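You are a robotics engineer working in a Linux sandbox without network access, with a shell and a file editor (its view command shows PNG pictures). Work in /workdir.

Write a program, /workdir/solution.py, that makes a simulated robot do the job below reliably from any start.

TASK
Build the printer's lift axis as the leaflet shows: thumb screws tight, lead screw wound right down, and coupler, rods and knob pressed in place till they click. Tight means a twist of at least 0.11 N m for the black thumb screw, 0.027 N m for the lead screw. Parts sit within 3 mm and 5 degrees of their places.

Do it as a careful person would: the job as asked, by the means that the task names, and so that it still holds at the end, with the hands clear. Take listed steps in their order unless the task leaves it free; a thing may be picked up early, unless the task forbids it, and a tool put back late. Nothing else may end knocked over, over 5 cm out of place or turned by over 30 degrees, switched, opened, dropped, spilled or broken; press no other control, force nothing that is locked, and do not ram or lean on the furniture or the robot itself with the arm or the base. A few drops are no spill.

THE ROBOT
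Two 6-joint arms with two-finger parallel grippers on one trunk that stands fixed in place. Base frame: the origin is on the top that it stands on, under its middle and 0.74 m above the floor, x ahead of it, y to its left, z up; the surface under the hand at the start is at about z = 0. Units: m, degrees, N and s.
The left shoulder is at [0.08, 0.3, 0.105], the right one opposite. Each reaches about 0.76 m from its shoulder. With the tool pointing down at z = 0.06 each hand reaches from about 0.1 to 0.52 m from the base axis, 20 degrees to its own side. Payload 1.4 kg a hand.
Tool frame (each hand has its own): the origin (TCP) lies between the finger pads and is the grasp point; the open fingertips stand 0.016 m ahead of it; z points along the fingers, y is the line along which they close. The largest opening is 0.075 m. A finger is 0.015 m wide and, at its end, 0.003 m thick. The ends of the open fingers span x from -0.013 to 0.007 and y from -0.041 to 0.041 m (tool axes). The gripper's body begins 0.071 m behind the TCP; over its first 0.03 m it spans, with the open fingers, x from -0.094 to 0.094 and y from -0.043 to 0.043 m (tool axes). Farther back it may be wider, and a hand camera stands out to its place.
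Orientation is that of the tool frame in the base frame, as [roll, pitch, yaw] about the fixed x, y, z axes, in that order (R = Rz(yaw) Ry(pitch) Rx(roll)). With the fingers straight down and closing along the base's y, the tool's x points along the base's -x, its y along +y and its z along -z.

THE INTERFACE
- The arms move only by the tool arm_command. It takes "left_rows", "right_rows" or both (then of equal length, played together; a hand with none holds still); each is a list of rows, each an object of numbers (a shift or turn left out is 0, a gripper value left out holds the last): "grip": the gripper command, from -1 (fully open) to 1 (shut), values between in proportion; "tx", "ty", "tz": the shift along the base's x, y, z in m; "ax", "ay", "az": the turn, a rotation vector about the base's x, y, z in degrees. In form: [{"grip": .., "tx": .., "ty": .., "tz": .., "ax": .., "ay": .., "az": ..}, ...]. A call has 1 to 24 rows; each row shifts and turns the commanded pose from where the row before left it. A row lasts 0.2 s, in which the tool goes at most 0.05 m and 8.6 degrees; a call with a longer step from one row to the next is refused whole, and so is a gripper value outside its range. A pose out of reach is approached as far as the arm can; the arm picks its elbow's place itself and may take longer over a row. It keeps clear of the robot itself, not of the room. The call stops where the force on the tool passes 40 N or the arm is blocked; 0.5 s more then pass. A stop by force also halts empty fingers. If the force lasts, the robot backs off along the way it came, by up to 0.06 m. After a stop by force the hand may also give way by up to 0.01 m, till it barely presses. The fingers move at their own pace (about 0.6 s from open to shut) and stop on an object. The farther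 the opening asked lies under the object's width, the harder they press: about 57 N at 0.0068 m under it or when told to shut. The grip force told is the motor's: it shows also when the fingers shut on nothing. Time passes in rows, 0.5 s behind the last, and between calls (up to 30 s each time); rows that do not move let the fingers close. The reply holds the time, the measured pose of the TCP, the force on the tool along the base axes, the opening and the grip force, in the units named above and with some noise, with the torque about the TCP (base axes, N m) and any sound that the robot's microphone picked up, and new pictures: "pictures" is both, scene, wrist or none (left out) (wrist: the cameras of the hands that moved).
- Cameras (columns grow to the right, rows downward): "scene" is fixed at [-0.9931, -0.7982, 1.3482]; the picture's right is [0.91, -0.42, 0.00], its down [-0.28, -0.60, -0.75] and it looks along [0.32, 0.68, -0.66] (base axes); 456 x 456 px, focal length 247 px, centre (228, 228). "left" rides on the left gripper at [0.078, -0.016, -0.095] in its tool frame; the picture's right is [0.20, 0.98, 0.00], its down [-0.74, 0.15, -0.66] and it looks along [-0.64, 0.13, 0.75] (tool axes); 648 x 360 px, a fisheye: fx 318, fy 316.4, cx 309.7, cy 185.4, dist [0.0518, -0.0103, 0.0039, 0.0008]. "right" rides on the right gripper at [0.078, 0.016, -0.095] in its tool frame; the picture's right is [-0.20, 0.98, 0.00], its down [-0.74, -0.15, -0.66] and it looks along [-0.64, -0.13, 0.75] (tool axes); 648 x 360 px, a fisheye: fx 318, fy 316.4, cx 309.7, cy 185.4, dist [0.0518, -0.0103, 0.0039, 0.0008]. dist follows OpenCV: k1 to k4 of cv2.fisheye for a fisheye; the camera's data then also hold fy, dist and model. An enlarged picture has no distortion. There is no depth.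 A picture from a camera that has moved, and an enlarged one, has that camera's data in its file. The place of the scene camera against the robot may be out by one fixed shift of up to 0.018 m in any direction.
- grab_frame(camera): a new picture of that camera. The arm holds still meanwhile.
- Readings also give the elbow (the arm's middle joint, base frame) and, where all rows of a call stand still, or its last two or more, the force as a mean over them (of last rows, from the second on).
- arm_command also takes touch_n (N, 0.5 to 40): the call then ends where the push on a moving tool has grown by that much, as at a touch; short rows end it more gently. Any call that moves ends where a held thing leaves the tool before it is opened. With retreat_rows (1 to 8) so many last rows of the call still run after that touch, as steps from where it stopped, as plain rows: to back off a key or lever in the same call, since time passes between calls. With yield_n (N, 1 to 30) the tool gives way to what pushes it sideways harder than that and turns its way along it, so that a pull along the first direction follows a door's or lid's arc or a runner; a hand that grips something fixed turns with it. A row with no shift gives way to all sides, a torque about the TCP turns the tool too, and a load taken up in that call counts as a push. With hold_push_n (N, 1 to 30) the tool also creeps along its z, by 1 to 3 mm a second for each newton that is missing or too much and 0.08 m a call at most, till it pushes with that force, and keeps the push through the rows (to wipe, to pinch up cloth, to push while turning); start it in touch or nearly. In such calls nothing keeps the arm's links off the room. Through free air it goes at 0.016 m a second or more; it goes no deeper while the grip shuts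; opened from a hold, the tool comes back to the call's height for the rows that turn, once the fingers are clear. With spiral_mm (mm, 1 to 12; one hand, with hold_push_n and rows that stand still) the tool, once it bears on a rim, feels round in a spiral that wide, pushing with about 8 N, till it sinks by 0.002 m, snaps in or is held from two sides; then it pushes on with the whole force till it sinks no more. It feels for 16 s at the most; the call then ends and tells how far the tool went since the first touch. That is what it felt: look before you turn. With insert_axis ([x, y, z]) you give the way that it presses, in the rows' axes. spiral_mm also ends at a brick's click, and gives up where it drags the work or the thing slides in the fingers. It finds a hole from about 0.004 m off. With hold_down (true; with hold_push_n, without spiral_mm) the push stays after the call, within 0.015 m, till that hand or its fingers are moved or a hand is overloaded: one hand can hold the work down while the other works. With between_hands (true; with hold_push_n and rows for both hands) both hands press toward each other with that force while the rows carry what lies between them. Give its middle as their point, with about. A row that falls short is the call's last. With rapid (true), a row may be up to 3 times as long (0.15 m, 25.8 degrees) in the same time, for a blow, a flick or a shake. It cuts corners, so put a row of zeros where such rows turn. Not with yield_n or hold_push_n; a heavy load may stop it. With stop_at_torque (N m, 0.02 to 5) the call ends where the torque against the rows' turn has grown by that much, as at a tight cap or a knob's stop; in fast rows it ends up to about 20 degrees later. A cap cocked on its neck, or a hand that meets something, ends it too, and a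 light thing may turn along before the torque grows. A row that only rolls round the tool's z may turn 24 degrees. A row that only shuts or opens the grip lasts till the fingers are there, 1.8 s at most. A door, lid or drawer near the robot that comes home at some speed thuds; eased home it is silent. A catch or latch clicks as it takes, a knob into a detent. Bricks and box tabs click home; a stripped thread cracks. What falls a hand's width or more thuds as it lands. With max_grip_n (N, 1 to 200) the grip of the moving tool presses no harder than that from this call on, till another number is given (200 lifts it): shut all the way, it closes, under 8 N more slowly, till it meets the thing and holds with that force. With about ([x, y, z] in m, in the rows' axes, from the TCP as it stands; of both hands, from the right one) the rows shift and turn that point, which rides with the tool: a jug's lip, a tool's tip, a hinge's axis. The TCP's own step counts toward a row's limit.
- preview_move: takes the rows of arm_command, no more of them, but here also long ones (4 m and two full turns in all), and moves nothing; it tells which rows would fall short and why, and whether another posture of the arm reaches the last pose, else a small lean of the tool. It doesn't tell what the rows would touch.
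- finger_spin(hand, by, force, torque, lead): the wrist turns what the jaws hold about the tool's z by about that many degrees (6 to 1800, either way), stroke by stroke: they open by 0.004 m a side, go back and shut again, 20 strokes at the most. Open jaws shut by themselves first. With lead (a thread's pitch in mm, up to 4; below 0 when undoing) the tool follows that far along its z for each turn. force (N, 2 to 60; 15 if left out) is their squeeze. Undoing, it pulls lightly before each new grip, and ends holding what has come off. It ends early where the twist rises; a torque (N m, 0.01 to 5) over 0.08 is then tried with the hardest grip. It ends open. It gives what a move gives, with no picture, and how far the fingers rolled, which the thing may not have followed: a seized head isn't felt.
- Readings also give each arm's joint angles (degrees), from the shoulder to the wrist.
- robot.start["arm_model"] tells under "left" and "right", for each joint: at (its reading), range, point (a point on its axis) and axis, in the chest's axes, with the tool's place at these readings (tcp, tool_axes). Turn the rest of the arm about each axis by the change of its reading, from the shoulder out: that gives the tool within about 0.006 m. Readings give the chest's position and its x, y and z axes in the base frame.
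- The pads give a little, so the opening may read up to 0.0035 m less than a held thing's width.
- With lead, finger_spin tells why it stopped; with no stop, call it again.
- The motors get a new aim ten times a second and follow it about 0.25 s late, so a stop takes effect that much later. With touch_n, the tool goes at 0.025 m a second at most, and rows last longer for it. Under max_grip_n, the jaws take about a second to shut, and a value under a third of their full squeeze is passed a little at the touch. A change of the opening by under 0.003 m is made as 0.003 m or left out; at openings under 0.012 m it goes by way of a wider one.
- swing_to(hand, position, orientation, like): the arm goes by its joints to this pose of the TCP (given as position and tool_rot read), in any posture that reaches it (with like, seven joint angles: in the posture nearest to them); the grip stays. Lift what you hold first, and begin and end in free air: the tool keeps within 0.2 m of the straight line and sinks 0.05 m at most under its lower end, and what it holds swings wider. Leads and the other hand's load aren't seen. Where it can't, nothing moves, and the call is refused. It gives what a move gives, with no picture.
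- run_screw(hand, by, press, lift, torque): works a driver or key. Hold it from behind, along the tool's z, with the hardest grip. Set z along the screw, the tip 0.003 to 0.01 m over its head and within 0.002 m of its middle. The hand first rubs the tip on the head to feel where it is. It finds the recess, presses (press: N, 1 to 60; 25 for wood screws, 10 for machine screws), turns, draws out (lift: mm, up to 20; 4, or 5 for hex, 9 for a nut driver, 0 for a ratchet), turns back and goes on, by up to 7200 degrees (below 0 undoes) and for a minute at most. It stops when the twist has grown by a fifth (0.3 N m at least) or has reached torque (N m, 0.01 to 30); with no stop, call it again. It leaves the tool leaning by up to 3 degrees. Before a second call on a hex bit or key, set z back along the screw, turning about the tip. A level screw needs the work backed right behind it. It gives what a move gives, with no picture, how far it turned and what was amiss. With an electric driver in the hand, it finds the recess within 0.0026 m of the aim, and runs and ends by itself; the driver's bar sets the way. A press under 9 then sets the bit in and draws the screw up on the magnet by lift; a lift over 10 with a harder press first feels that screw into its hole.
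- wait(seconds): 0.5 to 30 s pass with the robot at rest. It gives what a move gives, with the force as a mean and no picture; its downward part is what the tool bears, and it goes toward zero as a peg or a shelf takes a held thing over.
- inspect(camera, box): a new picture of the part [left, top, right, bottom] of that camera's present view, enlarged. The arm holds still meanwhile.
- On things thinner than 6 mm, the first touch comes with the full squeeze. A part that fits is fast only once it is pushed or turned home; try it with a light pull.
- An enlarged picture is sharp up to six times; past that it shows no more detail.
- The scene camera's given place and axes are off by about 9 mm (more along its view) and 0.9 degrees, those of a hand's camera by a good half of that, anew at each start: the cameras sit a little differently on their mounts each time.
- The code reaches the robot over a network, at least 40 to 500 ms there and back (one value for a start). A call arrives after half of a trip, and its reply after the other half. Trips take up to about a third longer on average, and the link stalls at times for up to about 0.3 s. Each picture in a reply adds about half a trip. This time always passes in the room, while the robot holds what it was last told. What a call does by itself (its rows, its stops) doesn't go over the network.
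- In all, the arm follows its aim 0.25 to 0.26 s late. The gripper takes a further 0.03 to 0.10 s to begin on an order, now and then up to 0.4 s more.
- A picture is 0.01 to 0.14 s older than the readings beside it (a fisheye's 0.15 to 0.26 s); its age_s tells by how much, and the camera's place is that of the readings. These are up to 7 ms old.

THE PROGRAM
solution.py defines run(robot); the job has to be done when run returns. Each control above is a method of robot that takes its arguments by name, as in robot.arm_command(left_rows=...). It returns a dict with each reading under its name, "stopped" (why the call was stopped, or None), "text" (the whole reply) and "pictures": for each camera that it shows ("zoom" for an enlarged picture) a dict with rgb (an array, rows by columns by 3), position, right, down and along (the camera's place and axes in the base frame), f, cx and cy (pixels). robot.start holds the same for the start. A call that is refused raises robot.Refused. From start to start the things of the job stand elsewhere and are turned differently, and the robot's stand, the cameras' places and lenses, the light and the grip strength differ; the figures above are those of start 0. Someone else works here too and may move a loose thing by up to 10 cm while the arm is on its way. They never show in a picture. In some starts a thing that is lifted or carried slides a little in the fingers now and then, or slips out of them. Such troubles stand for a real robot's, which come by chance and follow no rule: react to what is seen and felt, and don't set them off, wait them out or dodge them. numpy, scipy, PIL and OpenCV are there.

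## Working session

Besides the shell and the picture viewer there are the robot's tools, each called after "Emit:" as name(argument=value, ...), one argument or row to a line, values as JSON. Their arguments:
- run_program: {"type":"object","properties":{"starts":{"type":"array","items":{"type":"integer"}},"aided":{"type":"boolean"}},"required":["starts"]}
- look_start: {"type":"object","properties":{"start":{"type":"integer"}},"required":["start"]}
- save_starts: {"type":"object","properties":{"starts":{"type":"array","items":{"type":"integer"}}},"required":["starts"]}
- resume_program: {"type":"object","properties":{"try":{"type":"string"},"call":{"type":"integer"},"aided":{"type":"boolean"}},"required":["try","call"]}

Start 0 reads:
clock: 0.0
left_position: [0.3974, 0.295, 0.1172]
left_tool_rot: [-179.4, -0.3, 179.9]
left_wrist_force: [0.2, -0.1, -0.7]
left_moment: [0.01, -0.01, 0.0]
left_gripper_width: 0.075
left_gripper_force: 0.0
left_joint angles: [0.4, 24.8, 0.0, 76.0, 79.4, 89.4, 0.3]
left_elbow: [0.1911, 0.299, 0.345]
right_position: [0.3972, -0.2951, 0.1193]
right_tool_rot: [179.6, -1.8, 179.9]
right_wrist_force: [0.4, -0.3, -0.4]
right_moment: [0.01, -0.03, 0.03]
right_gripper_width: 0.075
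right_gripper_force: 0.1
right_joint angles: [0.6, 26.3, 0.0, 73.7, 81.8, 89.6, 0.6]
right_elbow: [0.197, -0.299, 0.3419]
chest position: [0.0001, -0.0, 0.105]
chest axes: [[1.0, 0.0, 0.0], [0.0, 1.0, 0.0], [0.0, 0.0, 1.0]]
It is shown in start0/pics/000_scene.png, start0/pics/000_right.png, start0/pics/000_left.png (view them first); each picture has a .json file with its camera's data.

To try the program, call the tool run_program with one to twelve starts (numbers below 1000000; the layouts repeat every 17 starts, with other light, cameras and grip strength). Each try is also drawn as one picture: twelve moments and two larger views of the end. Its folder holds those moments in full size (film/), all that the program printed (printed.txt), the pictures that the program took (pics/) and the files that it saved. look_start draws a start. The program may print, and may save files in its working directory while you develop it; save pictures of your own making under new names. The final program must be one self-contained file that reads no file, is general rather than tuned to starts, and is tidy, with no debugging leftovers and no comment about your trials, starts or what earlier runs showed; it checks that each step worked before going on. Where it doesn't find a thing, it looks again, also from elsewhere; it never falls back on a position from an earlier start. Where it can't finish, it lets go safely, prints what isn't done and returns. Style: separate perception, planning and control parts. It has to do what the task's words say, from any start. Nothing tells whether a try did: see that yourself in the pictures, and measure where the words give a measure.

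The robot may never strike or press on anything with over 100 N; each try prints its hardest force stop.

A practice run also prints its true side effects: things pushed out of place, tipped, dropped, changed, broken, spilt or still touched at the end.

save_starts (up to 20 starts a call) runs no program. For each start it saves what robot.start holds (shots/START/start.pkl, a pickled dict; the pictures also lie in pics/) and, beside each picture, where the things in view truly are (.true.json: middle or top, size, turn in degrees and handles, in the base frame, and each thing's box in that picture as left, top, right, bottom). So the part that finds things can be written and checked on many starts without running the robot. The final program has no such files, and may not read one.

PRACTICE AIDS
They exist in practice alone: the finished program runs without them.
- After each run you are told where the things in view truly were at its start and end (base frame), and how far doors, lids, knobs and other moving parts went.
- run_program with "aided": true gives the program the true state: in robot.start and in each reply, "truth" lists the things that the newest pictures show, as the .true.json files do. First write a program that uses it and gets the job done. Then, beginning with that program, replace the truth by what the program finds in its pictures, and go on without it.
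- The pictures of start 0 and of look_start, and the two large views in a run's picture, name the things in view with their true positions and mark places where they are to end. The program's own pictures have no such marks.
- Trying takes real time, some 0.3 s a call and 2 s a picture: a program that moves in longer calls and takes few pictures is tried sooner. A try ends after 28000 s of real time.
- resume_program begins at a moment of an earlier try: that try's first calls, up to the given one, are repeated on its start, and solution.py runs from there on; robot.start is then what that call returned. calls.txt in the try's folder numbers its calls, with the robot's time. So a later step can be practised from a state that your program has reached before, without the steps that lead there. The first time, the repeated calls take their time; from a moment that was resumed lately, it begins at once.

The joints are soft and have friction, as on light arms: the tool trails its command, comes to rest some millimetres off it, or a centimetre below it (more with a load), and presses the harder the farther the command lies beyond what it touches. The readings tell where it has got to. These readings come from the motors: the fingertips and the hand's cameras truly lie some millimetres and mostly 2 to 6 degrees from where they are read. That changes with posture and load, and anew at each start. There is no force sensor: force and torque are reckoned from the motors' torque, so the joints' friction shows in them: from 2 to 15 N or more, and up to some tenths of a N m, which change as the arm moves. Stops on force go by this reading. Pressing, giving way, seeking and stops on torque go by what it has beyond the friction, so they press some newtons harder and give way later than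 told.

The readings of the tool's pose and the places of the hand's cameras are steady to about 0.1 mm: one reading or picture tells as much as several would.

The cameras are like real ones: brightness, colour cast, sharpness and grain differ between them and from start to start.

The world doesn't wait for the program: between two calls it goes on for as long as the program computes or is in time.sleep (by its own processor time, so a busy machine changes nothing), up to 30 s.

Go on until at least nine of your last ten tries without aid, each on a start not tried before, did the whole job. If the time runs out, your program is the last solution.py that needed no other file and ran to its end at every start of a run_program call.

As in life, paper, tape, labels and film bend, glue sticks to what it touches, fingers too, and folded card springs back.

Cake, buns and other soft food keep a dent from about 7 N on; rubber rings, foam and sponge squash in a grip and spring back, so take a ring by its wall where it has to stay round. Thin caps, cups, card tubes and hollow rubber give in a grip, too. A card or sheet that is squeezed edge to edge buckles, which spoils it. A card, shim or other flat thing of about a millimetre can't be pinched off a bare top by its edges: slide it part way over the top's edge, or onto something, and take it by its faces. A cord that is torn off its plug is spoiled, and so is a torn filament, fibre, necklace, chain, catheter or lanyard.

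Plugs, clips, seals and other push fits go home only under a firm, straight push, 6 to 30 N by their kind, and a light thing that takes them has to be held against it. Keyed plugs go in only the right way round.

```bash
cd /workdir; ls -laR . | head -50; nproc; free -g; python3 -c "import numpy, scipy, cv2, PIL; print(numpy.__version__, scipy.__version__, cv2.__version__, PIL.__version__)"; python3 --version
```

```text
.:
total 16
drwxr-xr-x  4 agent agent 4096 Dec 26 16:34 .
drwxr-xr-x 22 root  root  4096 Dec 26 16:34 ..
drwxr-xr-x  2 agent agent 4096 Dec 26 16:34 pics
drwxr-xr-x  3 agent agent 4096 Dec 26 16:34 start0

./pics:
total 8
drwxr-xr-x 2 agent agent 4096 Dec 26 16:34 .
drwxr-xr-x 4 agent agent 4096 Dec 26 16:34 ..

./start0:
total 12
drwxr-xr-x 3 agent agent 4096 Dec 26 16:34 .
drwxr-xr-x 4 agent agent 4096 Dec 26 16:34 ..
drwxr-xr-x 2 agent agent 4096 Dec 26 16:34 pics

./start0/pics:
total 968
drwxr-xr-x 2 agent agent   4096 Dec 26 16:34 .
drwxr-xr-x 3 agent agent   4096 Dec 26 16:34 ..
-rw-r--r-- 1 agent agent    273 Jan  1  1970 000_left.json
-rw-r--r-- 1 agent agent 314249 Jan  1  1970 000_left.png
-rw-r--r-- 1 agent agent    274 Jan  1  1970 000_right.json
-rw-r--r-- 1 agent agent 333969 Jan  1  1970 000_right.png
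-rw-r--r-- 1 agent agent    200 Jan  1  1970 000_scene.json
-rw-r--r-- 1 agent agent 317355 Jan  1  1970 000_scene.png
2
               total        used        free      shared  buff/cache   available
Mem:               3           0           3           0           0           3
Swap:              0           0           0
2.3.5 1.16.1 4.12.0 12.3.0
Python 3.13.15
```

View /workdir/start0/pics/000_scene.png

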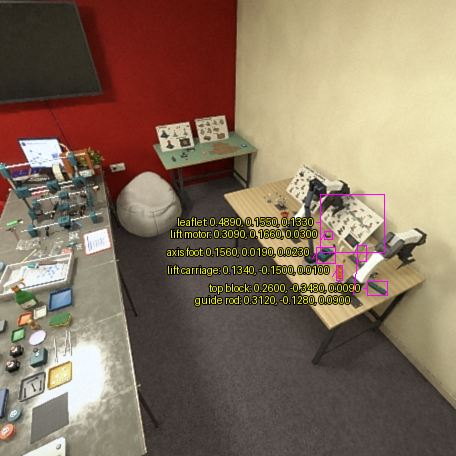

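View /workdir/start0/pics/000_right.png

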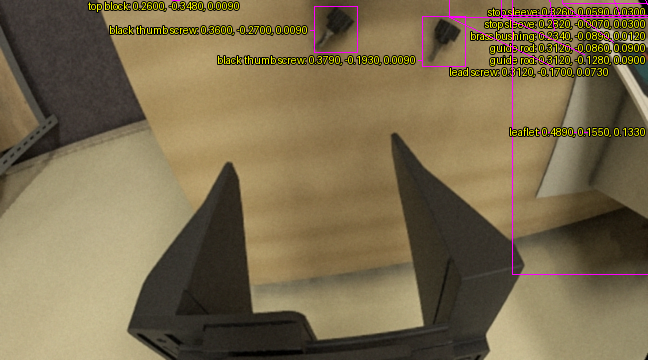

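View /workdir/start0/pics/000_left.png

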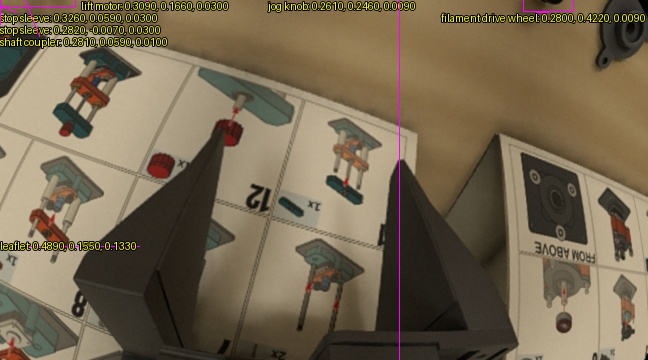

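```bash
cd /workdir; cat start0/pics/*.json; echo; which gcc g++ cc clang; pip list 2>/dev/null
```

```text
{"position": [0.3204, 0.2805, 0.2125], "right": [-0.201, 0.9795, -0.0107], "down": [0.7425, 0.1594, 0.6506], "along": [0.639, 0.1229, -0.7594], "f": 318.0, "cx": 309.7, "cy": 185.4, "fy": 316.4, "dist": [0.0518, -0.0103, 0.0039, 0.0008], "model": "fisheye", "age_s": 0.227}{"position": [0.3228, -0.2795, 0.216], "right": [0.2036, 0.979, -0.0012], "down": [0.7585, -0.157, 0.6325], "along": [0.6191, -0.1297, -0.7746], "f": 318.0, "cx": 309.7, "cy": 185.4, "fy": 316.4, "dist": [0.0518, -0.0103, 0.0039, 0.0008], "model": "fisheye", "age_s": 0.196}{"position": [-0.9931, -0.7982, 1.3482], "right": [0.9071, -0.4209, 0.0], "down": [-0.2776, -0.5982, -0.7517], "along": [0.3164, 0.6819, -0.6595], "f": 247.4, "cx": 228.0, "cy": 228.0, "age_s": 0.086}which: no gcc in (/usr/local/sbin:/usr/local/bin:/usr/sbin:/usr/bin:/sbin:/bin)
which: no g++ in (/usr/local/sbin:/usr/local/bin:/usr/sbin:/usr/bin:/sbin:/bin)
which: no cc in (/usr/local/sbin:/usr/local/bin:/usr/sbin:/usr/bin:/sbin:/bin)
which: no clang in (/usr/local/sbin:/usr/local/bin:/usr/sbin:/usr/bin:/sbin:/bin)
```

Emit:
save_starts(
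  starts=[0,1,2,3,4,5,6,7,8,9,10,11,12,13,14,15,16],
)

```text
shots/0: start.pkl, pics/000_scene.true.json, pics/000_right.true.json, pics/000_left.true.json
shots/1: start.pkl, pics/000_scene.true.json, pics/000_right.true.json, pics/000_left.true.json
shots/2: start.pkl, pics/000_scene.true.json, pics/000_right.true.json, pics/000_left.true.json
shots/3: start.pkl, pics/000_scene.true.json, pics/000_right.true.json, pics/000_left.true.json
shots/4: start.pkl, pics/000_scene.true.json, pics/000_right.true.json, pics/000_left.true.json
shots/5: start.pkl, pics/000_scene.true.json, pics/000_right.true.json, pics/000_left.true.json
shots/6: start.pkl, pics/000_scene.true.json, pics/000_right.true.json, pics/000_left.true.json
shots/7: start.pkl, pics/000_scene.true.json, pics/000_right.true.json, pics/000_left.true.json
shots/8: start.pkl, pics/000_scene.true.json, pics/000_right.true.json, pics/000_left.true.json
shots/9: start.pkl, pics/000_scene.true.json, pics/000_right.true.json, pics/000_left.true.json
shots/10: start.pkl, pics/000_scene.true.json, pics/000_right.true.json, pics/000_left.true.json
shots/11: start.pkl, pics/000_scene.true.json, pics/000_right.true.json, pics/000_left.true.json
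shots/12: start.pkl, pics/000_scene.true.json, pics/000_right.true.json, pics/000_left.true.json
shots/13: start.pkl, pics/000_scene.true.json, pics/000_right.true.json, pics/000_left.true.json
shots/14: start.pkl, pics/000_scene.true.json, pics/000_right.true.json, pics/000_left.true.json
shots/15: start.pkl, pics/000_scene.true.json, pics/000_right.true.json, pics/000_left.true.json
shots/16: start.pkl, pics/000_scene.true.json, pics/000_right.true.json, pics/000_left.true.json
```

Emit:
look_start(
  start=1,
)

```text
clock: 0.0
left_position: [0.3979, 0.2954, 0.1033]
left_tool_rot: [-179.6, -0.7, -179.9]
left_wrist_force: [0.4, -1.5, -0.1]
left_moment: [0.01, 0.02, -0.02]
left_gripper_width: 0.075
left_gripper_force: 0.1
left_joint angles: [0.5, 25.3, 0.0, 78.7, 76.8, 89.6, 0.6]
left_elbow: [0.1929, 0.2989, 0.3441]
right_position: [0.3967, -0.2976, 0.1195]
right_tool_rot: [-179.7, -1.9, 179.9]
right_wrist_force: [0.8, -0.1, 0.6]
right_moment: [-0.02, -0.01, 0.02]
right_gripper_width: 0.075
right_gripper_force: 0.0
right_joint angles: [0.5, 26.4, 0.0, 73.6, 81.9, 90.3, 0.6]
right_elbow: [0.1969, -0.2989, 0.342]
chest position: [-0.0001, -0.0001, 0.1049]
chest axes: [[1.0, 0.0, 0.0], [0.0, 1.0, 0.0], [0.0, 0.0, 1.0]]
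pictures: runs/002_start1/pics/000_scene.png, runs/002_start1/pics/000_right.png, runs/002_start1/pics/000_left.png
```

```bash
cd /workdir; for f in shots/0/pics/*.true.json; do echo $f; python3 -c "
import json,sys
d=json.load(open('$f'))
if isinstance(d,list):
    for t in d: print(t)
else:
    print(d)
"; done; python3 -c "
import pickle
d=pickle.load(open('shots/0/start.pkl','rb'))
for k,v in d.items():
    if k=='pictures':
        for c,p in v.items(): print(c,{a:(b if a!='rgb' else b.shape) for a,b in p.items()})
    else: print(k,v)
"
```

```text
shots/0/pics/000_left.true.json
{'time_s': 0.0, 'things': [{'name': 'axis foot', 'centre': [0.156, 0.019, 0.023], 'size': [0.15, 0.086, 0.045], 'yaw': -165.0, 'tilt': 0, 'foot_top_z': [0.0, 0.045]}, {'name': 'lift motor', 'centre': [0.309, 0.166, 0.03], 'size': [0.042, 0.042, 0.06], 'yaw': 72.0, 'tilt': 0, 'foot_top_z': [0.0, 0.06], 'box': [81, -141, 213, -17]}, {'name': 'stop sleeve', 'centre': [0.326, 0.059, 0.03], 'size': [0.02, 0.02, 0.06], 'yaw': -61.0, 'tilt': 0, 'foot_top_z': [0.0, 0.06], 'box': [-43, -99, 75, 6]}, {'name': 'stop sleeve', 'centre': [0.282, -0.007, 0.03], 'size': [0.02, 0.02, 0.06], 'yaw': -164.0, 'tilt': 0, 'foot_top_z': [0.0, 0.06], 'box': [-14, -110, 12, -76]}, {'name': 'brass bushing', 'centre': [0.234, -0.089, 0.012], 'size': [0.021, 0.021, 0.024], 'yaw': -109.0, 'tilt': 0, 'foot_top_z': [0.0, 0.024]}, {'name': 'lift carriage', 'centre': [0.134, -0.15, 0.01], 'size': [0.116, 0.034, 0.02], 'yaw': -134.0, 'tilt': 0, 'foot_top_z': [0.0, 0.02]}, {'name': 'top block', 'centre': [0.26, -0.348, 0.009], 'size': [0.116, 0.034, 0.018], 'yaw': 107.0, 'tilt': 0, 'foot_top_z': [0.0, 0.018]}, {'name': 'black thumb screw', 'centre': [0.379, -0.193, 0.009], 'size': [0.017, 0.017, 0.032], 'yaw': -34.0, 'tilt':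 90, 'foot_top_z': [0.0, 0.017]}, {'name': 'guide rod', 'centre': [0.312, -0.086, 0.09], 'size': [0.01, 0.01, 0.17], 'yaw': 90.0, 'tilt': 0, 'foot_top_z': [0.005, 0.175]}, {'name': 'black thumb screw', 'centre': [0.36, -0.27, 0.009], 'size': [0.017, 0.017, 0.032], 'yaw': -49.0, 'tilt': 90, 'foot_top_z': [0.0, 0.017]}, {'name': 'guide rod', 'centre': [0.312, -0.128, 0.09], 'size': [0.01, 0.01, 0.17], 'yaw': 90.0, 'tilt': 0, 'foot_top_z': [0.005, 0.175]}, {'name': 'shaft coupler', 'centre': [0.281, 0.059, 0.01], 'size': [0.019, 0.019, 0.025], 'yaw': 1.0, 'tilt': 90, 'foot_top_z': [0.0, 0.019], 'box': [-2, -145, 81, -65]}, {'name': 'lead screw', 'centre': [0.312, -0.17, 0.073], 'size': [0.008, 0.008, 0.135], 'yaw': 90.0, 'tilt': 0, 'foot_top_z': [0.005, 0.14]}, {'name': 'jog knob', 'centre': [0.261, 0.246, 0.009], 'size': [0.026, 0.026, 0.017], 'yaw': 16.0, 'tilt': 0, 'foot_top_z': [0.0, 0.017], 'box': [268, -162, 320, -113]}, {'name': 'leaflet', 'centre': [0.489, 0.155, 0.133], 'size': [0.42, 0.193, 0.265], 'yaw': -96.0, 'tilt': 0, 'foot_top_z': [0.0, 0.265], 'box': [-50, -63, 399, 559]}, {'name': 'filament drive wheel', 'centre': [0.28, 0.422, 0.009], 'size': [0.02, 0.02, 0.017], 'yaw': 90.0, 'tilt': 0, 'foot_top_z': [0.0, 0.017], 'box': [523, -35, 573, 11]}]}
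shots/0/pics/000_right.true.json
{'time_s': 0.0, 'things': [{'name': 'axis foot', 'centre': [0.156, 0.019, 0.023], 'size': [0.15, 0.086, 0.045], 'yaw': -165.0, 'tilt': 0, 'foot_top_z': [0.0, 0.045]}, {'name': 'lift motor', 'centre': [0.309, 0.166, 0.03], 'size': [0.042, 0.042, 0.06], 'yaw': 72.0, 'tilt': 0, 'foot_top_z': [0.0, 0.06]}, {'name': 'stop sleeve', 'centre': [0.326, 0.059, 0.03], 'size': [0.02, 0.02, 0.06], 'yaw': -61.0, 'tilt': 0, 'foot_top_z': [0.0, 0.06], 'box': [645, -30, 663, -1]}, {'name': 'stop sleeve', 'centre': [0.282, -0.007, 0.03], 'size': [0.02, 0.02, 0.06], 'yaw': -164.0, 'tilt': 0, 'foot_top_z': [0.0, 0.06], 'box': [596, -102, 647, -45]}, {'name': 'brass bushing', 'centre': [0.234, -0.089, 0.012], 'size': [0.021, 0.021, 0.024], 'yaw': -109.0, 'tilt': 0, 'foot_top_z': [0.0, 0.024], 'box': [530, -155, 579, -121]}, {'name': 'lift carriage', 'centre': [0.134, -0.15, 0.01], 'size': [0.116, 0.034, 0.02], 'yaw': -134.0, 'tilt': 0, 'foot_top_z': [0.0, 0.02]}, {'name': 'top block', 'centre': [0.26, -0.348, 0.009], 'size': [0.116, 0.034, 0.018], 'yaw': 107.0, 'tilt': 0, 'foot_top_z': [0.0, 0.018], 'box': [88, -154, 271, -6]}, {'name': 'black thumb screw', 'centre': [0.379, -0.193, 0.009], 'size': [0.017, 0.017, 0.032], 'yaw': -34.0, 'tilt': 90, 'foot_top_z': [0.0, 0.017], 'box': [422, 16, 465, 66]}, {'name': 'guide rod', 'centre': [0.312, -0.086, 0.09], 'size': [0.01, 0.01, 0.17], 'yaw': 90.0, 'tilt': 0, 'foot_top_z': [0.005, 0.175], 'box': [562, -72, 664, 3]}, {'name': 'black thumb screw', 'centre': [0.36, -0.27, 0.009], 'size': [0.017, 0.017, 0.032], 'yaw': -49.0, 'tilt': 90, 'foot_top_z': [0.0, 0.017], 'box': [314, 6, 357, 52]}, {'name': 'guide rod', 'centre': [0.312, -0.128, 0.09], 'size': [0.01, 0.01, 0.17], 'yaw': 90.0, 'tilt': 0, 'foot_top_z': [0.005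, 0.175], 'box': [501, -113, 668, 15]}, {'name': 'shaft coupler', 'centre': [0.281, 0.059, 0.01], 'size': [0.019, 0.019, 0.025], 'yaw': 1.0, 'tilt': 90, 'foot_top_z': [0.0, 0.019]}, {'name': 'lead screw', 'centre': [0.312, -0.17, 0.073], 'size': [0.008, 0.008, 0.135], 'yaw': 90.0, 'tilt': 0, 'foot_top_z': [0.005, 0.14], 'box': [449, -123, 655, 17]}, {'name': 'jog knob', 'centre': [0.261, 0.246, 0.009], 'size': [0.026, 0.026, 0.017], 'yaw': 16.0, 'tilt': 0, 'foot_top_z': [0.0, 0.017]}, {'name': 'leaflet', 'centre': [0.489, 0.155, 0.133], 'size': [0.42, 0.193, 0.265], 'yaw': -96.0, 'tilt': 0, 'foot_top_z': [0.0, 0.265], 'box': [512, -12, 689, 274]}, {'name': 'filament drive wheel', 'centre': [0.28, 0.422, 0.009], 'size': [0.02, 0.02, 0.017], 'yaw': 90.0, 'tilt': 0, 'foot_top_z': [0.0, 0.017]}]}
shots/0/pics/000_scene.true.json
{'time_s': 0.0, 'things': [{'name': 'axis foot', 'centre': [0.156, 0.019, 0.023], 'size': [0.15, 0.086, 0.045], 'yaw': -165.0, 'tilt': 0, 'foot_top_z': [0.0, 0.045], 'box': [316, 247, 335, 263]}, {'name': 'lift motor', 'centre': [0.309, 0.166, 0.03], 'size': [0.042, 0.042, 0.06], 'yaw': 72.0, 'tilt': 0, 'foot_top_z': [0.0, 0.06], 'box': [324, 231, 332, 239]}, {'name': 'stop sleeve', 'centre': [0.326, 0.059, 0.03], 'size': [0.02, 0.02, 0.06], 'yaw': -61.0, 'tilt': 0, 'foot_top_z': [0.0, 0.06]}, {'name': 'stop sleeve', 'centre': [0.282, -0.007, 0.03], 'size': [0.02, 0.02, 0.06], 'yaw': -164.0, 'tilt': 0, 'foot_top_z': [0.0, 0.06]}, {'name': 'brass bushing', 'centre': [0.234, -0.089, 0.012], 'size': [0.021, 0.021, 0.024], 'yaw': -109.0, 'tilt': 0, 'foot_top_z': [0.0, 0.024]}, {'name': 'lift carriage', 'centre': [0.134, -0.15, 0.01], 'size': [0.116, 0.034, 0.02], 'yaw': -134.0, 'tilt': 0, 'foot_top_z': [0.0, 0.02], 'box': [336, 265, 342, 280]}, {'name':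 'top block', 'centre': [0.26, -0.348, 0.009], 'size': [0.116, 0.034, 0.018], 'yaw': 107.0, 'tilt': 0, 'foot_top_z': [0.0, 0.018], 'box': [367, 281, 387, 295]}, {'name': 'black thumb screw', 'centre': [0.379, -0.193, 0.009], 'size': [0.017, 0.017, 0.032], 'yaw': -34.0, 'tilt': 90, 'foot_top_z': [0.0, 0.017]}, {'name': 'guide rod', 'centre': [0.312, -0.086, 0.09], 'size': [0.01, 0.01, 0.17], 'yaw': 90.0, 'tilt': 0, 'foot_top_z': [0.005, 0.175]}, {'name': 'black thumb screw', 'centre': [0.36, -0.27, 0.009], 'size': [0.017, 0.017, 0.032], 'yaw': -49.0, 'tilt': 90, 'foot_top_z': [0.0, 0.017]}, {'name': 'guide rod', 'centre': [0.312, -0.128, 0.09], 'size': [0.01, 0.01, 0.17], 'yaw': 90.0, 'tilt': 0, 'foot_top_z': [0.005, 0.175], 'box': [357, 245, 366, 261]}, {'name': 'shaft coupler', 'centre': [0.281, 0.059, 0.01], 'size': [0.019, 0.019, 0.025], 'yaw': 1.0, 'tilt': 90, 'foot_top_z': [0.0, 0.019]}, {'name': 'lead screw', 'centre': [0.312, -0.17, 0.073], 'size': [0.008, 0.008, 0.135], 'yaw': 90.0, 'tilt': 0, 'foot_top_z': [0.005, 0.14]}, {'name': 'jog knob', 'centre': [0.261, 0.246, 0.009], 'size': [0.026, 0.026, 0.017], 'yaw': 16.0, 'tilt': 0, 'foot_top_z': [0.0, 0.017]}, {'name': 'leaflet', 'centre': [0.489, 0.155, 0.133], 'size': [0.42, 0.193, 0.265], 'yaw': -96.0, 'tilt': 0, 'foot_top_z': [0.0, 0.265], 'box': [320, 194, 384, 252]}, {'name': 'filament drive wheel', 'centre': [0.28, 0.422, 0.009], 'size': [0.02, 0.02, 0.017], 'yaw': 90.0, 'tilt': 0, 'foot_top_z': [0.0, 0.017]}]}
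stopped None
text clock: 0.0
left_position: [0.3974, 0.295, 0.1172]
left_tool_rot: [-179.4, -0.3, 179.9]
left_wrist_force: [0.2, -0.1, -0.7]
left_moment: [0.01, -0.01, 0.0]
left_gripper_width: 0.075
left_gripper_force: 0.0
left_joint angles: [0.4, 24.8, 0.0, 76.0, 79.4, 89.4, 0.3]
left_elbow: [0.1911, 0.299, 0.345]
right_position: [0.3972, -0.2951, 0.1193]
right_tool_rot: [179.6, -1.8, 179.9]
right_wrist_force: [0.4, -0.3, -0.4]
right_moment: [0.01, -0.03, 0.03]
right_gripper_width: 0.075
right_gripper_force: 0.1
right_joint angles: [0.6, 26.3, 0.0, 73.7, 81.8, 89.6, 0.6]
right_elbow: [0.197, -0.299, 0.3419]
chest position: [0.0001, -0.0, 0.105]
chest axes: [[1.0, 0.0, 0.0], [0.0, 1.0, 0.0], [0.0, 0.0, 1.0]]
clock 0.0
left_position [0.3974, 0.295, 0.1172]
left_tool_rot [-179.4, -0.3, 179.9]
left_wrist_force [0.2, -0.1, -0.7]
left_moment [0.01, -0.01, 0.0]
left_gripper_width 0.075
left_gripper_force 0.0
left_joint angles [0.4, 24.8, 0.0, 76.0, 79.4, 89.4, 0.3]
left_elbow [0.1911, 0.299, 0.345]
right_position [0.3972, -0.2951, 0.1193]
right_tool_rot [179.6, -1.8, 179.9]
right_wrist_force [0.4, -0.3, -0.4]
right_moment [0.01, -0.03, 0.03]
right_gripper_width 0.075
right_gripper_force 0.1
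right_joint angles [0.6, 26.3, 0.0, 73.7, 81.8, 89.6, 0.6]
right_elbow [0.197, -0.299, 0.3419]
chest position [0.0001, -0.0, 0.105]
chest axes [[1.0, 0.0, 0.0], [0.0, 1.0, 0.0], [0.0, 0.0, 1.0]]
scene {'position': array([-0.9931, -0.7982,  1.3482]), 'right': array([ 0.9071, -0.4209,  0.    ]), 'down': array([-0.2776, -0.5982, -0.7517]), 'along': array([ 0.3164,  0.6819, -0.6595]), 'f': 247.4, 'cx': 228.0, 'cy': 228.0, 'age_s': 0.086, 'rgb': (456, 456, 3)}
right {'position': array([ 0.3228, -0.2795,  0.216 ]), 'right': array([ 0.2036,  0.979 , -0.0012]), 'down': array([ 0.7585, -0.157 ,  0.6325]), 'along': array([ 0.6191, -0.1297, -0.7746]), 'f': 318.0, 'cx': 309.7, 'cy': 185.4, 'fy': 316.4, 'dist': array([ 0.0518, -0.0103,  0.0039,  0.0008]), 'model': 'fisheye', 'age_s': 0.196, 'rgb': (360, 648, 3)}
left {'position': array([0.3204, 0.2805, 0.2125]), 'right': array([-0.201 ,  0.9795, -0.0107]), 'down': array([0.7425, 0.1594, 0.6506]), 'along': array([ 0.639 ,  0.1229, -0.7594]), 'f': 318.0, 'cx': 309.7, 'cy': 185.4, 'fy': 316.4, 'dist': array([ 0.0518, -0.0103,  0.0039,  0.0008]), 'model': 'fisheye', 'age_s': 0.227, 'rgb': (360, 648, 3)}
arm_model {'left': {'at': [0.45, 24.85, 0.0, 76.03, 79.45, 89.35, 0.31], 'range': [[-148.0, 173.0], [-88.0, 118.0], [0.0, 0.0], [2.0, 175.0], [-88.0, 88.0], [2.0, 178.0], [-118.0, 118.0]], 'point': [[0.06, 0.3, -0.0409], [0.08, 0.2998, 0.0], [0.08, 0.2998, 0.0], [0.1909, 0.2989, 0.2396], [0.4428, 0.297, 0.2523], [0.4819, 0.2967, 0.178], [0.4422, 0.2966, 0.143]], 'axis': [[0.0, 0.0, -1.0], [0.0078, 1.0, 0.0], [0.0, 0.0, 0.0], [0.0078, 1.0, 0.0], [0.0078, 1.0, 0.0], [1.0, -0.0078, -0.0057], [0.0058, 0.0113, 0.9999]], 'slides': [False, False, False, False, False, False, False], 'tcp': [0.3975, 0.2952, 0.0122], 'tool_axes': [[-1.0, 0.0024, 0.0058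], [0.0023, 0.9999, -0.0113], [-0.0058, -0.0113, -0.9999]]}, 'right': {'at': [0.56, 26.28, 0.0, 73.74, 81.76, 89.62, 0.63], 'range': [[-148.0, 173.0], [-88.0, 118.0], [0.0, 0.0], [2.0, 175.0], [-88.0, 88.0], [2.0, 178.0], [-118.0, 118.0]], 'point': [[0.06, -0.3, -0.0409], [0.08, -0.2998, 0.0], [0.08, -0.2998, 0.0], [0.1969, -0.2986, 0.2367], [0.4486, -0.2962, 0.2532], [0.4858, -0.2958, 0.178], [0.4452, -0.296, 0.144]], 'axis': [[0.0, 0.0, 1.0], [-0.0098, 1.0, 0.0], [0.0, 0.0, 0.0], [-0.0098, 1.0, 0.0], [-0.0098, 1.0, 0.0], [-0.9995, -0.0098, 0.031], [-0.0311, 0.0063, -0.9995]], 'slides': [False, False, False, False, False, False, False], 'tcp': [0.3971, -0.2951, 0.0144], 'tool_axes': [[-0.9995, 0.0012, 0.0311], [0.0014, 1.0, 0.0062], [-0.0311, 0.0063, -0.9995]]}}
```

View /workdir/runs/002_start1/pics/000_scene.png

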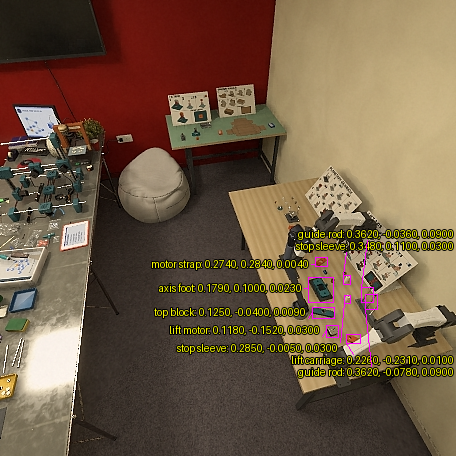

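```bash
cd /workdir; cat > /tmp/lay.py <<'E'
import json,pickle,sys
import numpy as np
from collections import defaultdict
D=defaultdict(list)
for s in range(17):
    d=json.load(open(f'shots/{s}/pics/000_scene.true.json'))
    p=pickle.load(open(f'shots/{s}/start.pkl','rb'))
    c=p['pictures']['scene']
    print(s,'scene',c['position'],c['f'],c['rgb'].shape,'L',p['pictures']['left']['f'],p['pictures']['left']['rgb'].shape,p['left_position'],p['right_position'])
    for t in d['things']:
        D[t['name']].append((s,t['centre'],t['yaw'],t['tilt'],t['size']))
for k,v in D.items():
    print(k,len(v),v[0][4])
    print('   ',' '.join(f"{s}:({c[0]:.2f},{c[1]:.2f},{c[2]:.3f}|{y:.0f},{t})" for s,c,y,t,_ in v))
E
python3 /tmp/lay.py
```

```text
0 scene [-0.9931 -0.7982  1.3482] 247.4 (456, 456, 3) L 318.0 (360, 648, 3) [0.3974, 0.295, 0.1172] [0.3972, -0.2951, 0.1193]
1 scene [-0.5537 -0.6154  1.4936] 279.1 (456, 456, 3) L 318.0 (360, 648, 3) [0.3979, 0.2954, 0.1033] [0.3967, -0.2976, 0.1195]
2 scene [-1.6573  2.3048  1.5089] 374.6 (456, 456, 3) L 318.0 (360, 648, 3) [0.3982, 0.2957, 0.1251] [0.3971, -0.2917, 0.1243]
3 scene [-1.8455  2.2042  0.5538] 561.7 (456, 456, 3) L 318.0 (360, 648, 3) [0.3949, 0.2954, 0.1092] [0.3989, -0.2953, 0.1188]
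4 scene [-1.8475  2.309   0.5024] 626.4 (456, 456, 3) L 318.0 (360, 648, 3) [0.3972, 0.2955, 0.1122] [0.3965, -0.2957, 0.1191]
5 scene [-1.8549  2.0703  1.4981] 366.5 (456, 456, 3) L 318.0 (360, 648, 3) [0.3976, 0.2952, 0.1242] [0.3041, -0.2959, 0.1264]
6 scene [-0.8787 -1.151   1.4322] 313.3 (456, 456, 3) L 318.0 (360, 648, 3) [0.3964, 0.2952, 0.1132] [0.396, -0.2946, 0.1199]
7 scene [-0.332  -0.6546  1.5483] 289.9 (456, 456, 3) L 318.0 (360, 648, 3) [0.3953, 0.295, 0.1216] [0.3966, -0.2908, 0.1242]
8 scene [-1.6119 -0.6106  0.953 ] 233.0 (456, 456, 3) L 318.0 (360, 648, 3) [0.397, 0.2953, 0.1132] [0.3973, -0.2955, 0.1195]
9 scene [-1.6229 -0.7513  1.2029] 240.4 (456, 456, 3) L 318.0 (360, 648, 3) [0.3967, 0.2954, 0.1138] [0.1878, -0.6243, 0.124]
10 scene [-0.0671 -1.0928  0.6027] 309.2 (456, 456, 3) L 318.0 (360, 648, 3) [0.3956, 0.2954, 0.1121] [0.3969, -0.2954, 0.119]
11 scene [-1.5742 -0.9283  1.3151] 285.9 (456, 456, 3) L 318.0 (360, 648, 3) [0.3968, 0.2952, 0.1066] [0.3979, -0.2952, 0.1184]
12 scene [-1.1022 -1.0583  0.7159] 250.1 (456, 456, 3) L 318.0 (360, 648, 3) [0.3966, 0.2956, 0.1152] [0.3939, -0.2956, 0.1218]
13 scene [-1.9181 -1.538   0.6026] 333.8 (456, 456, 3) L 318.0 (360, 648, 3) [0.3983, 0.295, 0.1197] [0.3967, -0.2951, 0.1191]
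14 scene [-0.614  -1.1661  1.3818] 353.9 (456, 456, 3) L 318.0 (360, 648, 3) [0.3967, 0.2949, 0.1126] [0.3978, -0.2952, 0.1189]
15 scene [-0.9109 -1.0387  0.7755] 248.6 (456, 456, 3) L 318.0 (360, 648, 3) [0.3964, 0.2947, 0.127] [0.3991, -0.296, 0.1274]
16 scene [-2.6021 -1.527   0.7924] 389.8 (456, 456, 3) L 318.0 (360, 648, 3) [0.3979, 0.2953, 0.1034] [0.3974, -0.2951, 0.1193]
axis foot 17 [0.15, 0.086, 0.045]
    0:(0.16,0.02,0.023|-165,0) 1:(0.18,0.10,0.023|-87,0) 2:(0.23,-0.16,0.023|-140,0) 3:(0.28,-0.06,0.023|-80,0) 4:(0.26,0.02,0.023|-4,0) 5:(0.30,-0.15,0.023|-96,0) 6:(0.18,-0.09,0.023|-54,0) 7:(0.17,-0.09,0.023|-66,0) 8:(0.29,-0.01,0.023|-166,0) 9:(0.36,-0.24,0.023|177,0) 10:(0.24,-0.09,0.023|-101,0) 11:(0.26,-0.09,0.023|83,0) 12:(0.29,-0.06,0.023|-71,0) 13:(0.24,-0.03,0.023|42,0) 14:(0.31,-0.26,0.023|26,0) 15:(0.19,-0.08,0.023|-114,0) 16:(0.22,0.09,0.023|-162,0)
lift motor 15 [0.042, 0.042, 0.06]
    0:(0.31,0.17,0.030|72,0) 1:(0.12,-0.15,0.030|-88,0) 2:(0.37,-0.06,0.030|119,0) 3:(0.39,0.06,0.030|-92,0) 4:(0.38,0.10,0.030|2,0) 5:(0.09,0.10,0.030|-2,0) 6:(0.30,0.27,0.030|99,0) 7:(0.43,-0.06,0.030|20,0) 8:(0.19,0.14,0.030|108,0) 9:(0.10,-0.14,0.030|-49,0) 11:(0.34,0.26,0.030|-55,0) 12:(0.43,-0.01,0.030|23,0) 13:(0.19,0.23,0.030|179,0) 14:(0.29,0.10,0.030|-24,0) 15:(0.31,-0.13,0.030|-39,0)
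stop sleeve 25 [0.02, 0.02, 0.06]
    0:(0.33,0.06,0.030|-61,0) 0:(0.28,-0.01,0.030|-164,0) 1:(0.28,-0.01,0.030|16,0) 1:(0.35,0.11,0.030|104,0) 2:(0.39,0.02,0.030|170,0) 3:(0.23,-0.18,0.030|-173,0) 3:(0.19,0.07,0.030|-48,0) 4:(0.27,-0.08,0.030|115,0) 5:(0.31,0.14,0.030|-166,0) 5:(0.18,-0.20,0.030|-163,0) 6:(0.41,0.10,0.030|-149,0) 7:(0.30,0.12,0.030|-1,0) 8:(0.42,0.02,0.030|160,0) 10:(0.43,-0.33,0.030|-118,0) 10:(0.36,-0.04,0.030|-116,0) 11:(0.32,0.20,0.030|-137,0) 12:(0.33,0.17,0.030|111,0) 12:(0.41,0.24,0.030|136,0) 13:(0.47,-0.12,0.030|88,0) 13:(0.26,-0.16,0.030|-161,0) 14:(0.17,-0.07,0.030|131,0) 14:(0.14,0.15,0.030|-102,0) 15:(0.39,0.00,0.030|-69,0) 16:(0.33,-0.09,0.030|-162,0) 16:(0.30,0.38,0.030|-69,0)
brass bushing 22 [0.021, 0.021, 0.024]
    0:(0.23,-0.09,0.012|-109,0) 1:(0.37,0.16,0.012|-54,0) 1:(0.27,0.13,0.012|-177,0) 2:(0.50,-0.24,0.012|-14,0) 3:(0.39,-0.07,0.012|156,0) 4:(0.27,-0.14,0.012|23,0) 5:(0.36,0.01,0.012|89,0) 5:(0.44,0.04,0.012|-135,0) 6:(0.34,0.17,0.012|111,0) 7:(0.26,0.20,0.012|-53,0) 8:(0.40,0.07,0.012|-123,0) 8:(0.23,0.37,0.012|-93,0) 9:(0.25,-0.42,0.012|-76,0) 12:(0.26,0.21,0.012|90,0) 13:(0.26,-0.25,0.012|-172,0) 13:(0.39,0.20,0.012|0,0) 14:(0.36,0.17,0.012|96,0) 14:(0.38,0.27,0.012|160,0) 15:(0.40,-0.04,0.012|-85,0) 15:(0.37,0.15,0.012|-170,0) 16:(0.39,0.10,0.012|-127,0) 16:(0.41,0.18,0.012|-72,0)
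lift carriage 17 [0.116, 0.034, 0.02]
    0:(0.13,-0.15,0.010|-134,0) 1:(0.23,-0.23,0.010|-39,0) 2:(0.30,-0.31,0.010|-157,0) 3:(0.28,-0.26,0.010|-143,0) 4:(0.16,-0.14,0.010|51,0) 5:(0.22,-0.31,0.010|-22,0) 6:(0.28,-0.31,0.010|-80,0) 7:(0.25,-0.27,0.010|167,0) 8:(0.14,-0.12,0.010|7,0) 9:(0.14,-0.47,0.010|106,0) 10:(0.26,-0.35,0.010|-31,0) 11:(0.50,-0.24,0.010|-139,0) 12:(0.25,-0.21,0.010|137,0) 13:(0.21,-0.33,0.010|4,0) 14:(0.42,0.05,0.010|-178,0) 15:(0.16,-0.25,0.010|-89,0) 16:(0.32,-0.18,0.010|-24,0)
top block 17 [0.116, 0.034, 0.018]
    0:(0.26,-0.35,0.009|107,0) 1:(0.12,-0.04,0.009|153,0) 2:(0.53,-0.38,0.009|-41,0) 3:(0.07,-0.13,0.009|-137,0) 4:(0.26,-0.24,0.009|-92,0) 5:(0.34,-0.42,0.009|104,0) 6:(0.33,-0.08,0.009|45,0) 7:(0.32,-0.13,0.009|97,0) 8:(0.26,-0.21,0.009|-66,0) 9:(0.30,-0.55,0.009|-121,0) 10:(0.22,-0.23,0.009|-163,0) 11:(0.03,-0.14,0.009|-161,0) 12:(0.26,-0.35,0.009|64,0) 13:(0.34,-0.33,0.009|74,0) 14:(0.22,0.01,0.009|172,0) 15:(0.29,0.06,0.009|1,0) 16:(0.20,-0.09,0.009|109,0)
black thumb screw 33 [0.017, 0.017, 0.032]
    0:(0.38,-0.19,0.009|-34,90) 0:(0.36,-0.27,0.009|-49,90) 1:(0.36,-0.16,0.026|90,0) 1:(0.41,-0.22,0.006|-22,74) 2:(0.41,-0.31,0.026|90,0) 2:(0.42,-0.41,0.009|-134,90) 3:(0.41,-0.26,0.026|90,0) 3:(0.41,-0.35,0.009|-76,90) 4:(0.33,-0.25,0.006|180,74) 4:(0.44,-0.27,0.009|-124,90) 5:(0.46,-0.39,0.009|-100,90) 5:(0.41,-0.49,0.009|122,90) 6:(0.52,-0.30,0.009|153,90) 6:(0.42,-0.34,0.009|10,90) 7:(0.38,-0.29,0.009|-85,90) 7:(0.49,-0.37,0.009|136,90) 8:(0.49,-0.25,0.009|-49,90) 8:(0.49,-0.28,0.009|-42,90) 9:(0.36,-0.44,0.009|-110,90) 10:(0.42,-0.24,0.009|-160,90) 10:(0.38,-0.38,0.009|-90,90) 11:(0.36,-0.21,0.026|90,0) 11:(0.36,-0.25,0.026|90,0) 12:(0.45,-0.26,0.009|38,90) 12:(0.45,-0.31,0.009|90,90) 13:(0.29,-0.21,0.009|-23,90) 13:(0.48,-0.37,0.009|-179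,90) 14:(0.37,-0.16,0.009|63,90) 14:(0.46,-0.19,0.009|-91,90) 15:(0.33,-0.24,0.009|134,90) 15:(0.38,-0.34,0.009|155,90) 16:(0.46,-0.17,0.009|-60,90) 16:(0.45,-0.26,0.009|-146,90)
guide rod 34 [0.01, 0.01, 0.17]
    0:(0.31,-0.09,0.090|90,0) 0:(0.31,-0.13,0.090|90,0) 1:(0.36,-0.04,0.090|90,0) 1:(0.36,-0.08,0.090|90,0) 2:(0.41,-0.19,0.090|90,0) 2:(0.41,-0.23,0.090|90,2) 3:(0.41,-0.14,0.090|90,0) 3:(0.41,-0.18,0.090|90,0) 4:(0.36,-0.09,0.090|90,0) 4:(0.36,-0.13,0.090|90,0) 5:(0.41,-0.24,0.090|90,0) 5:(0.41,-0.28,0.090|90,0) 6:(0.41,-0.14,0.090|90,0) 6:(0.41,-0.18,0.090|90,0) 7:(0.41,-0.19,0.090|90,0) 7:(0.41,-0.23,0.090|90,2) 8:(0.41,-0.04,0.090|90,0) 8:(0.41,-0.08,0.090|90,0) 9:(0.41,-0.34,0.090|90,0) 9:(0.41,-0.38,0.090|90,0) 10:(0.36,-0.14,0.090|90,0) 10:(0.36,-0.18,0.090|90,0) 11:(0.36,-0.09,0.090|90,0) 11:(0.36,-0.13,0.090|90,0) 12:(0.41,-0.14,0.090|90,0) 12:(0.41,-0.18,0.090|90,0) 13:(0.41,-0.14,0.090|90,0) 13:(0.41,-0.18,0.090|90,0) 14:(0.41,-0.04,0.090|90,0) 14:(0.41,-0.08,0.090|90,0) 15:(0.41,-0.14,0.090|90,0) 15:(0.41,-0.18,0.090|90,0) 16:(0.41,-0.04,0.090|90,0) 16:(0.41,-0.08,0.090|90,0)
shaft coupler 14 [0.019, 0.019, 0.025]
    0:(0.28,0.06,0.010|1,90) 1:(0.26,0.20,0.010|31,90) 2:(0.35,0.23,0.010|21,90) 3:(0.27,0.07,0.010|39,90) 5:(0.45,-0.06,0.010|-113,90) 6:(0.30,0.08,0.010|-147,90) 8:(0.46,0.28,0.010|-139,90) 9:(0.36,-0.04,0.010|-164,90) 10:(0.33,0.06,0.010|-90,90) 11:(0.23,0.32,0.010|137,90) 12:(0.31,0.07,0.010|65,90) 13:(0.44,-0.01,0.010|-72,90) 15:(0.24,0.21,0.010|-128,90) 16:(0.28,0.23,0.010|37,90)
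lead screw 17 [0.008, 0.008, 0.135]
    0:(0.31,-0.17,0.073|90,0) 1:(0.36,-0.12,0.073|90,0) 2:(0.41,-0.27,0.073|91,3) 3:(0.41,-0.22,0.073|90,0) 4:(0.36,-0.17,0.073|90,0) 5:(0.41,-0.32,0.073|90,0) 6:(0.41,-0.22,0.073|90,0) 7:(0.41,-0.27,0.073|91,3) 8:(0.41,-0.12,0.073|90,0) 9:(0.41,-0.42,0.073|90,0) 10:(0.36,-0.22,0.073|90,0) 11:(0.36,-0.17,0.073|90,0) 12:(0.41,-0.22,0.073|90,0) 13:(0.41,-0.22,0.073|90,0) 14:(0.41,-0.12,0.073|90,0) 15:(0.41,-0.22,0.073|90,0) 16:(0.41,-0.12,0.073|90,0)
jog knob 17 [0.026, 0.026, 0.017]
    0:(0.26,0.25,0.009|16,0) 1:(0.25,0.38,0.009|66,0) 2:(0.41,0.18,0.009|43,0) 3:(0.32,0.08,0.009|126,0) 4:(0.35,0.25,0.009|24,0) 5:(0.29,0.02,0.009|-113,0) 6:(0.41,0.22,0.009|113,0) 7:(0.26,0.07,0.009|-60,0) 8:(0.31,0.14,0.009|86,0) 9:(0.44,-0.03,0.009|-128,0) 10:(0.26,0.12,0.009|-17,0) 11:(0.28,0.10,0.009|-143,0) 12:(0.32,0.12,0.009|175,0) 13:(0.29,0.14,0.009|97,0) 14:(0.42,0.35,0.009|91,0) 15:(0.40,0.24,0.009|-93,0) 16:(0.46,0.17,0.009|-62,0)
leaflet 2 [0.42, 0.193, 0.265]
    0:(0.49,0.15,0.133|-96,0) 11:(0.55,0.12,0.133|-88,0)
filament drive wheel 16 [0.02, 0.02, 0.017]
    0:(0.28,0.42,0.009|90,0) 2:(0.38,0.32,0.009|90,0) 3:(0.38,0.37,0.009|90,0) 4:(0.33,0.42,0.009|90,0) 5:(0.38,0.27,0.009|90,0) 6:(0.38,0.37,0.009|90,0) 7:(0.38,0.32,0.009|90,0) 8:(0.38,0.47,0.009|90,0) 9:(0.38,0.17,0.009|90,0) 10:(0.33,0.37,0.009|90,0) 11:(0.33,0.42,0.009|90,0) 12:(0.38,0.37,0.009|90,0) 13:(0.38,0.37,0.009|90,0) 14:(0.38,0.47,0.009|90,0) 15:(0.38,0.37,0.009|90,0) 16:(0.38,0.47,0.009|90,0)
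motor strap 12 [0.034, 0.078, 0.008]
    1:(0.27,0.28,0.004|-68,0) 2:(0.31,0.12,0.004|-93,0) 3:(0.26,0.18,0.004|-116,0) 4:(0.30,0.17,0.004|-71,0) 6:(0.24,0.17,0.004|-118,0) 7:(0.38,0.05,0.004|-66,0) 8:(0.27,0.26,0.004|-93,0) 10:(0.18,0.17,0.004|-101,0) 11:(0.17,0.23,0.004|-85,0) 14:(0.26,0.18,0.004|-89,0) 15:(0.27,0.13,0.004|-77,0) 16:(0.35,0.25,0.004|-70,0)
output bearing 8 [0.022, 0.022, 0.007]
    2:(0.32,0.32,0.004|90,0) 4:(0.27,0.42,0.004|90,0) 6:(0.32,0.37,0.004|90,0) 7:(0.32,0.32,0.004|90,0) 9:(0.32,0.17,0.004|90,0) 10:(0.27,0.37,0.004|90,0) 11:(0.27,0.42,0.004|90,0) 12:(0.32,0.37,0.004|90,0)
gearbox cover 4 [0.075, 0.07, 0.014]
    4:(0.32,0.51,0.007|-100,0) 7:(0.37,0.41,0.007|-100,0) 9:(0.37,0.26,0.007|-100,0) 10:(0.32,0.46,0.007|-100,0)
ring gear 1 [0.075, 0.07, 0.029]
    9:(0.26,0.28,0.015|-82,0)
output carrier 1 [0.039, 0.039, 0.036]
    9:(0.25,0.18,0.018|-105,0)
```

```bash
mkdir -p /workdir/dev; cd /workdir; cat > dev/base0.py <<'E'
import numpy as np, cv2, pickle, time
from scipy.spatial.transform import Rotation as Rot
np.set_printoptions(precision=4, suppress=True, linewidth=200)
DOWN = np.diag([-1.0, 1.0, -1.0])
def rot(axis, deg):
    a = np.asarray(axis, float)
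    return Rot.from_rotvec(a / np.linalg.norm(a) * np.radians(deg)).as_matrix()
X, Y, Z = np.eye(3)
class Bot:
    def __init__(s, robot):
        s.r = robot; s.last = robot.start; s.n = 0; s.log=[]
    def pose(s, h):
        return np.array(s.last[h + '_position']), Rot.from_euler('xyz', s.last[h + '_tool_rot'], degrees=True).as_matrix()
    def upd(s, rep):
        s.last = {**s.last, **rep}
        return rep
    def move(s, h, p, R=None, grip=None, step=0.04, astep=8.0, **kw):
        p0, R0 = s.pose(h)
        R = R0 if R is None else R
        d = np.asarray(p) - p0
        rv = Rot.from_matrix(R @ R0.T).as_rotvec(degrees=True)
        n = max(1, int(np.ceil(max(np.linalg.norm(d) / step, np.linalg.norm(rv) / astep))))
        row = dict(tx=d[0] / n, ty=d[1] / n, tz=d[2] / n, ax=rv[0] / n, ay=rv[1] / n, az=rv[2] / n)
        if grip is not None: row['grip'] = grip
        rows = [dict(row) for _ in range(n)]
        while rows:
            rep = s.upd(s.r.arm_command(**{h + '_rows': rows[:24]}, **kw)); rows = rows[24:]
            if rep['stopped']: print('STOP', rep['stopped']); break
        p1, R1 = s.pose(h)
        print(h, 'to', np.asarray(p), 'err', (p1 - p) * 1000, Rot.from_matrix(R1 @ R.T).as_rotvec(degrees=True), 'F', rep[h + '_wrist_force'], 'q', rep[h+'_joint angles'])
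        return rep
    def save(s, rep, name):
        with open(name + '.pkl', 'wb') as f: pickle.dump({k: v for k, v in rep.items()}, f)
E
cat dev/base0.py > solution.py; cat >> solution.py <<'E'
def run(robot):
    b = Bot(robot)
    rep = b.move('left', [0.33, 0.295, 0.20], DOWN)
    print(rep['text'])
    rep = b.move('left', [0.33, 0.16, 0.22], rot(Z, -14) @ rot(Y, -22) @ DOWN)
    rep = robot.grab_frame(camera='left'); print(rep['text']); print(rep.keys())
    for j in range(2):
        for i in range(3):
            rep = robot.inspect(camera='left', box=[60 + 170 * i, 20 + 150 * j, 60 + 170 * i + 190, 20 + 150 * j + 190])
            print(rep['text']); print({k: (v if k != 'rgb' else v.shape) for k, v in rep['pictures']['zoom'].items()})
    import os; print(os.getcwd(), os.listdir('.'), os.path.exists('/workdir/dev'))
E
```

```text
(no output)
```

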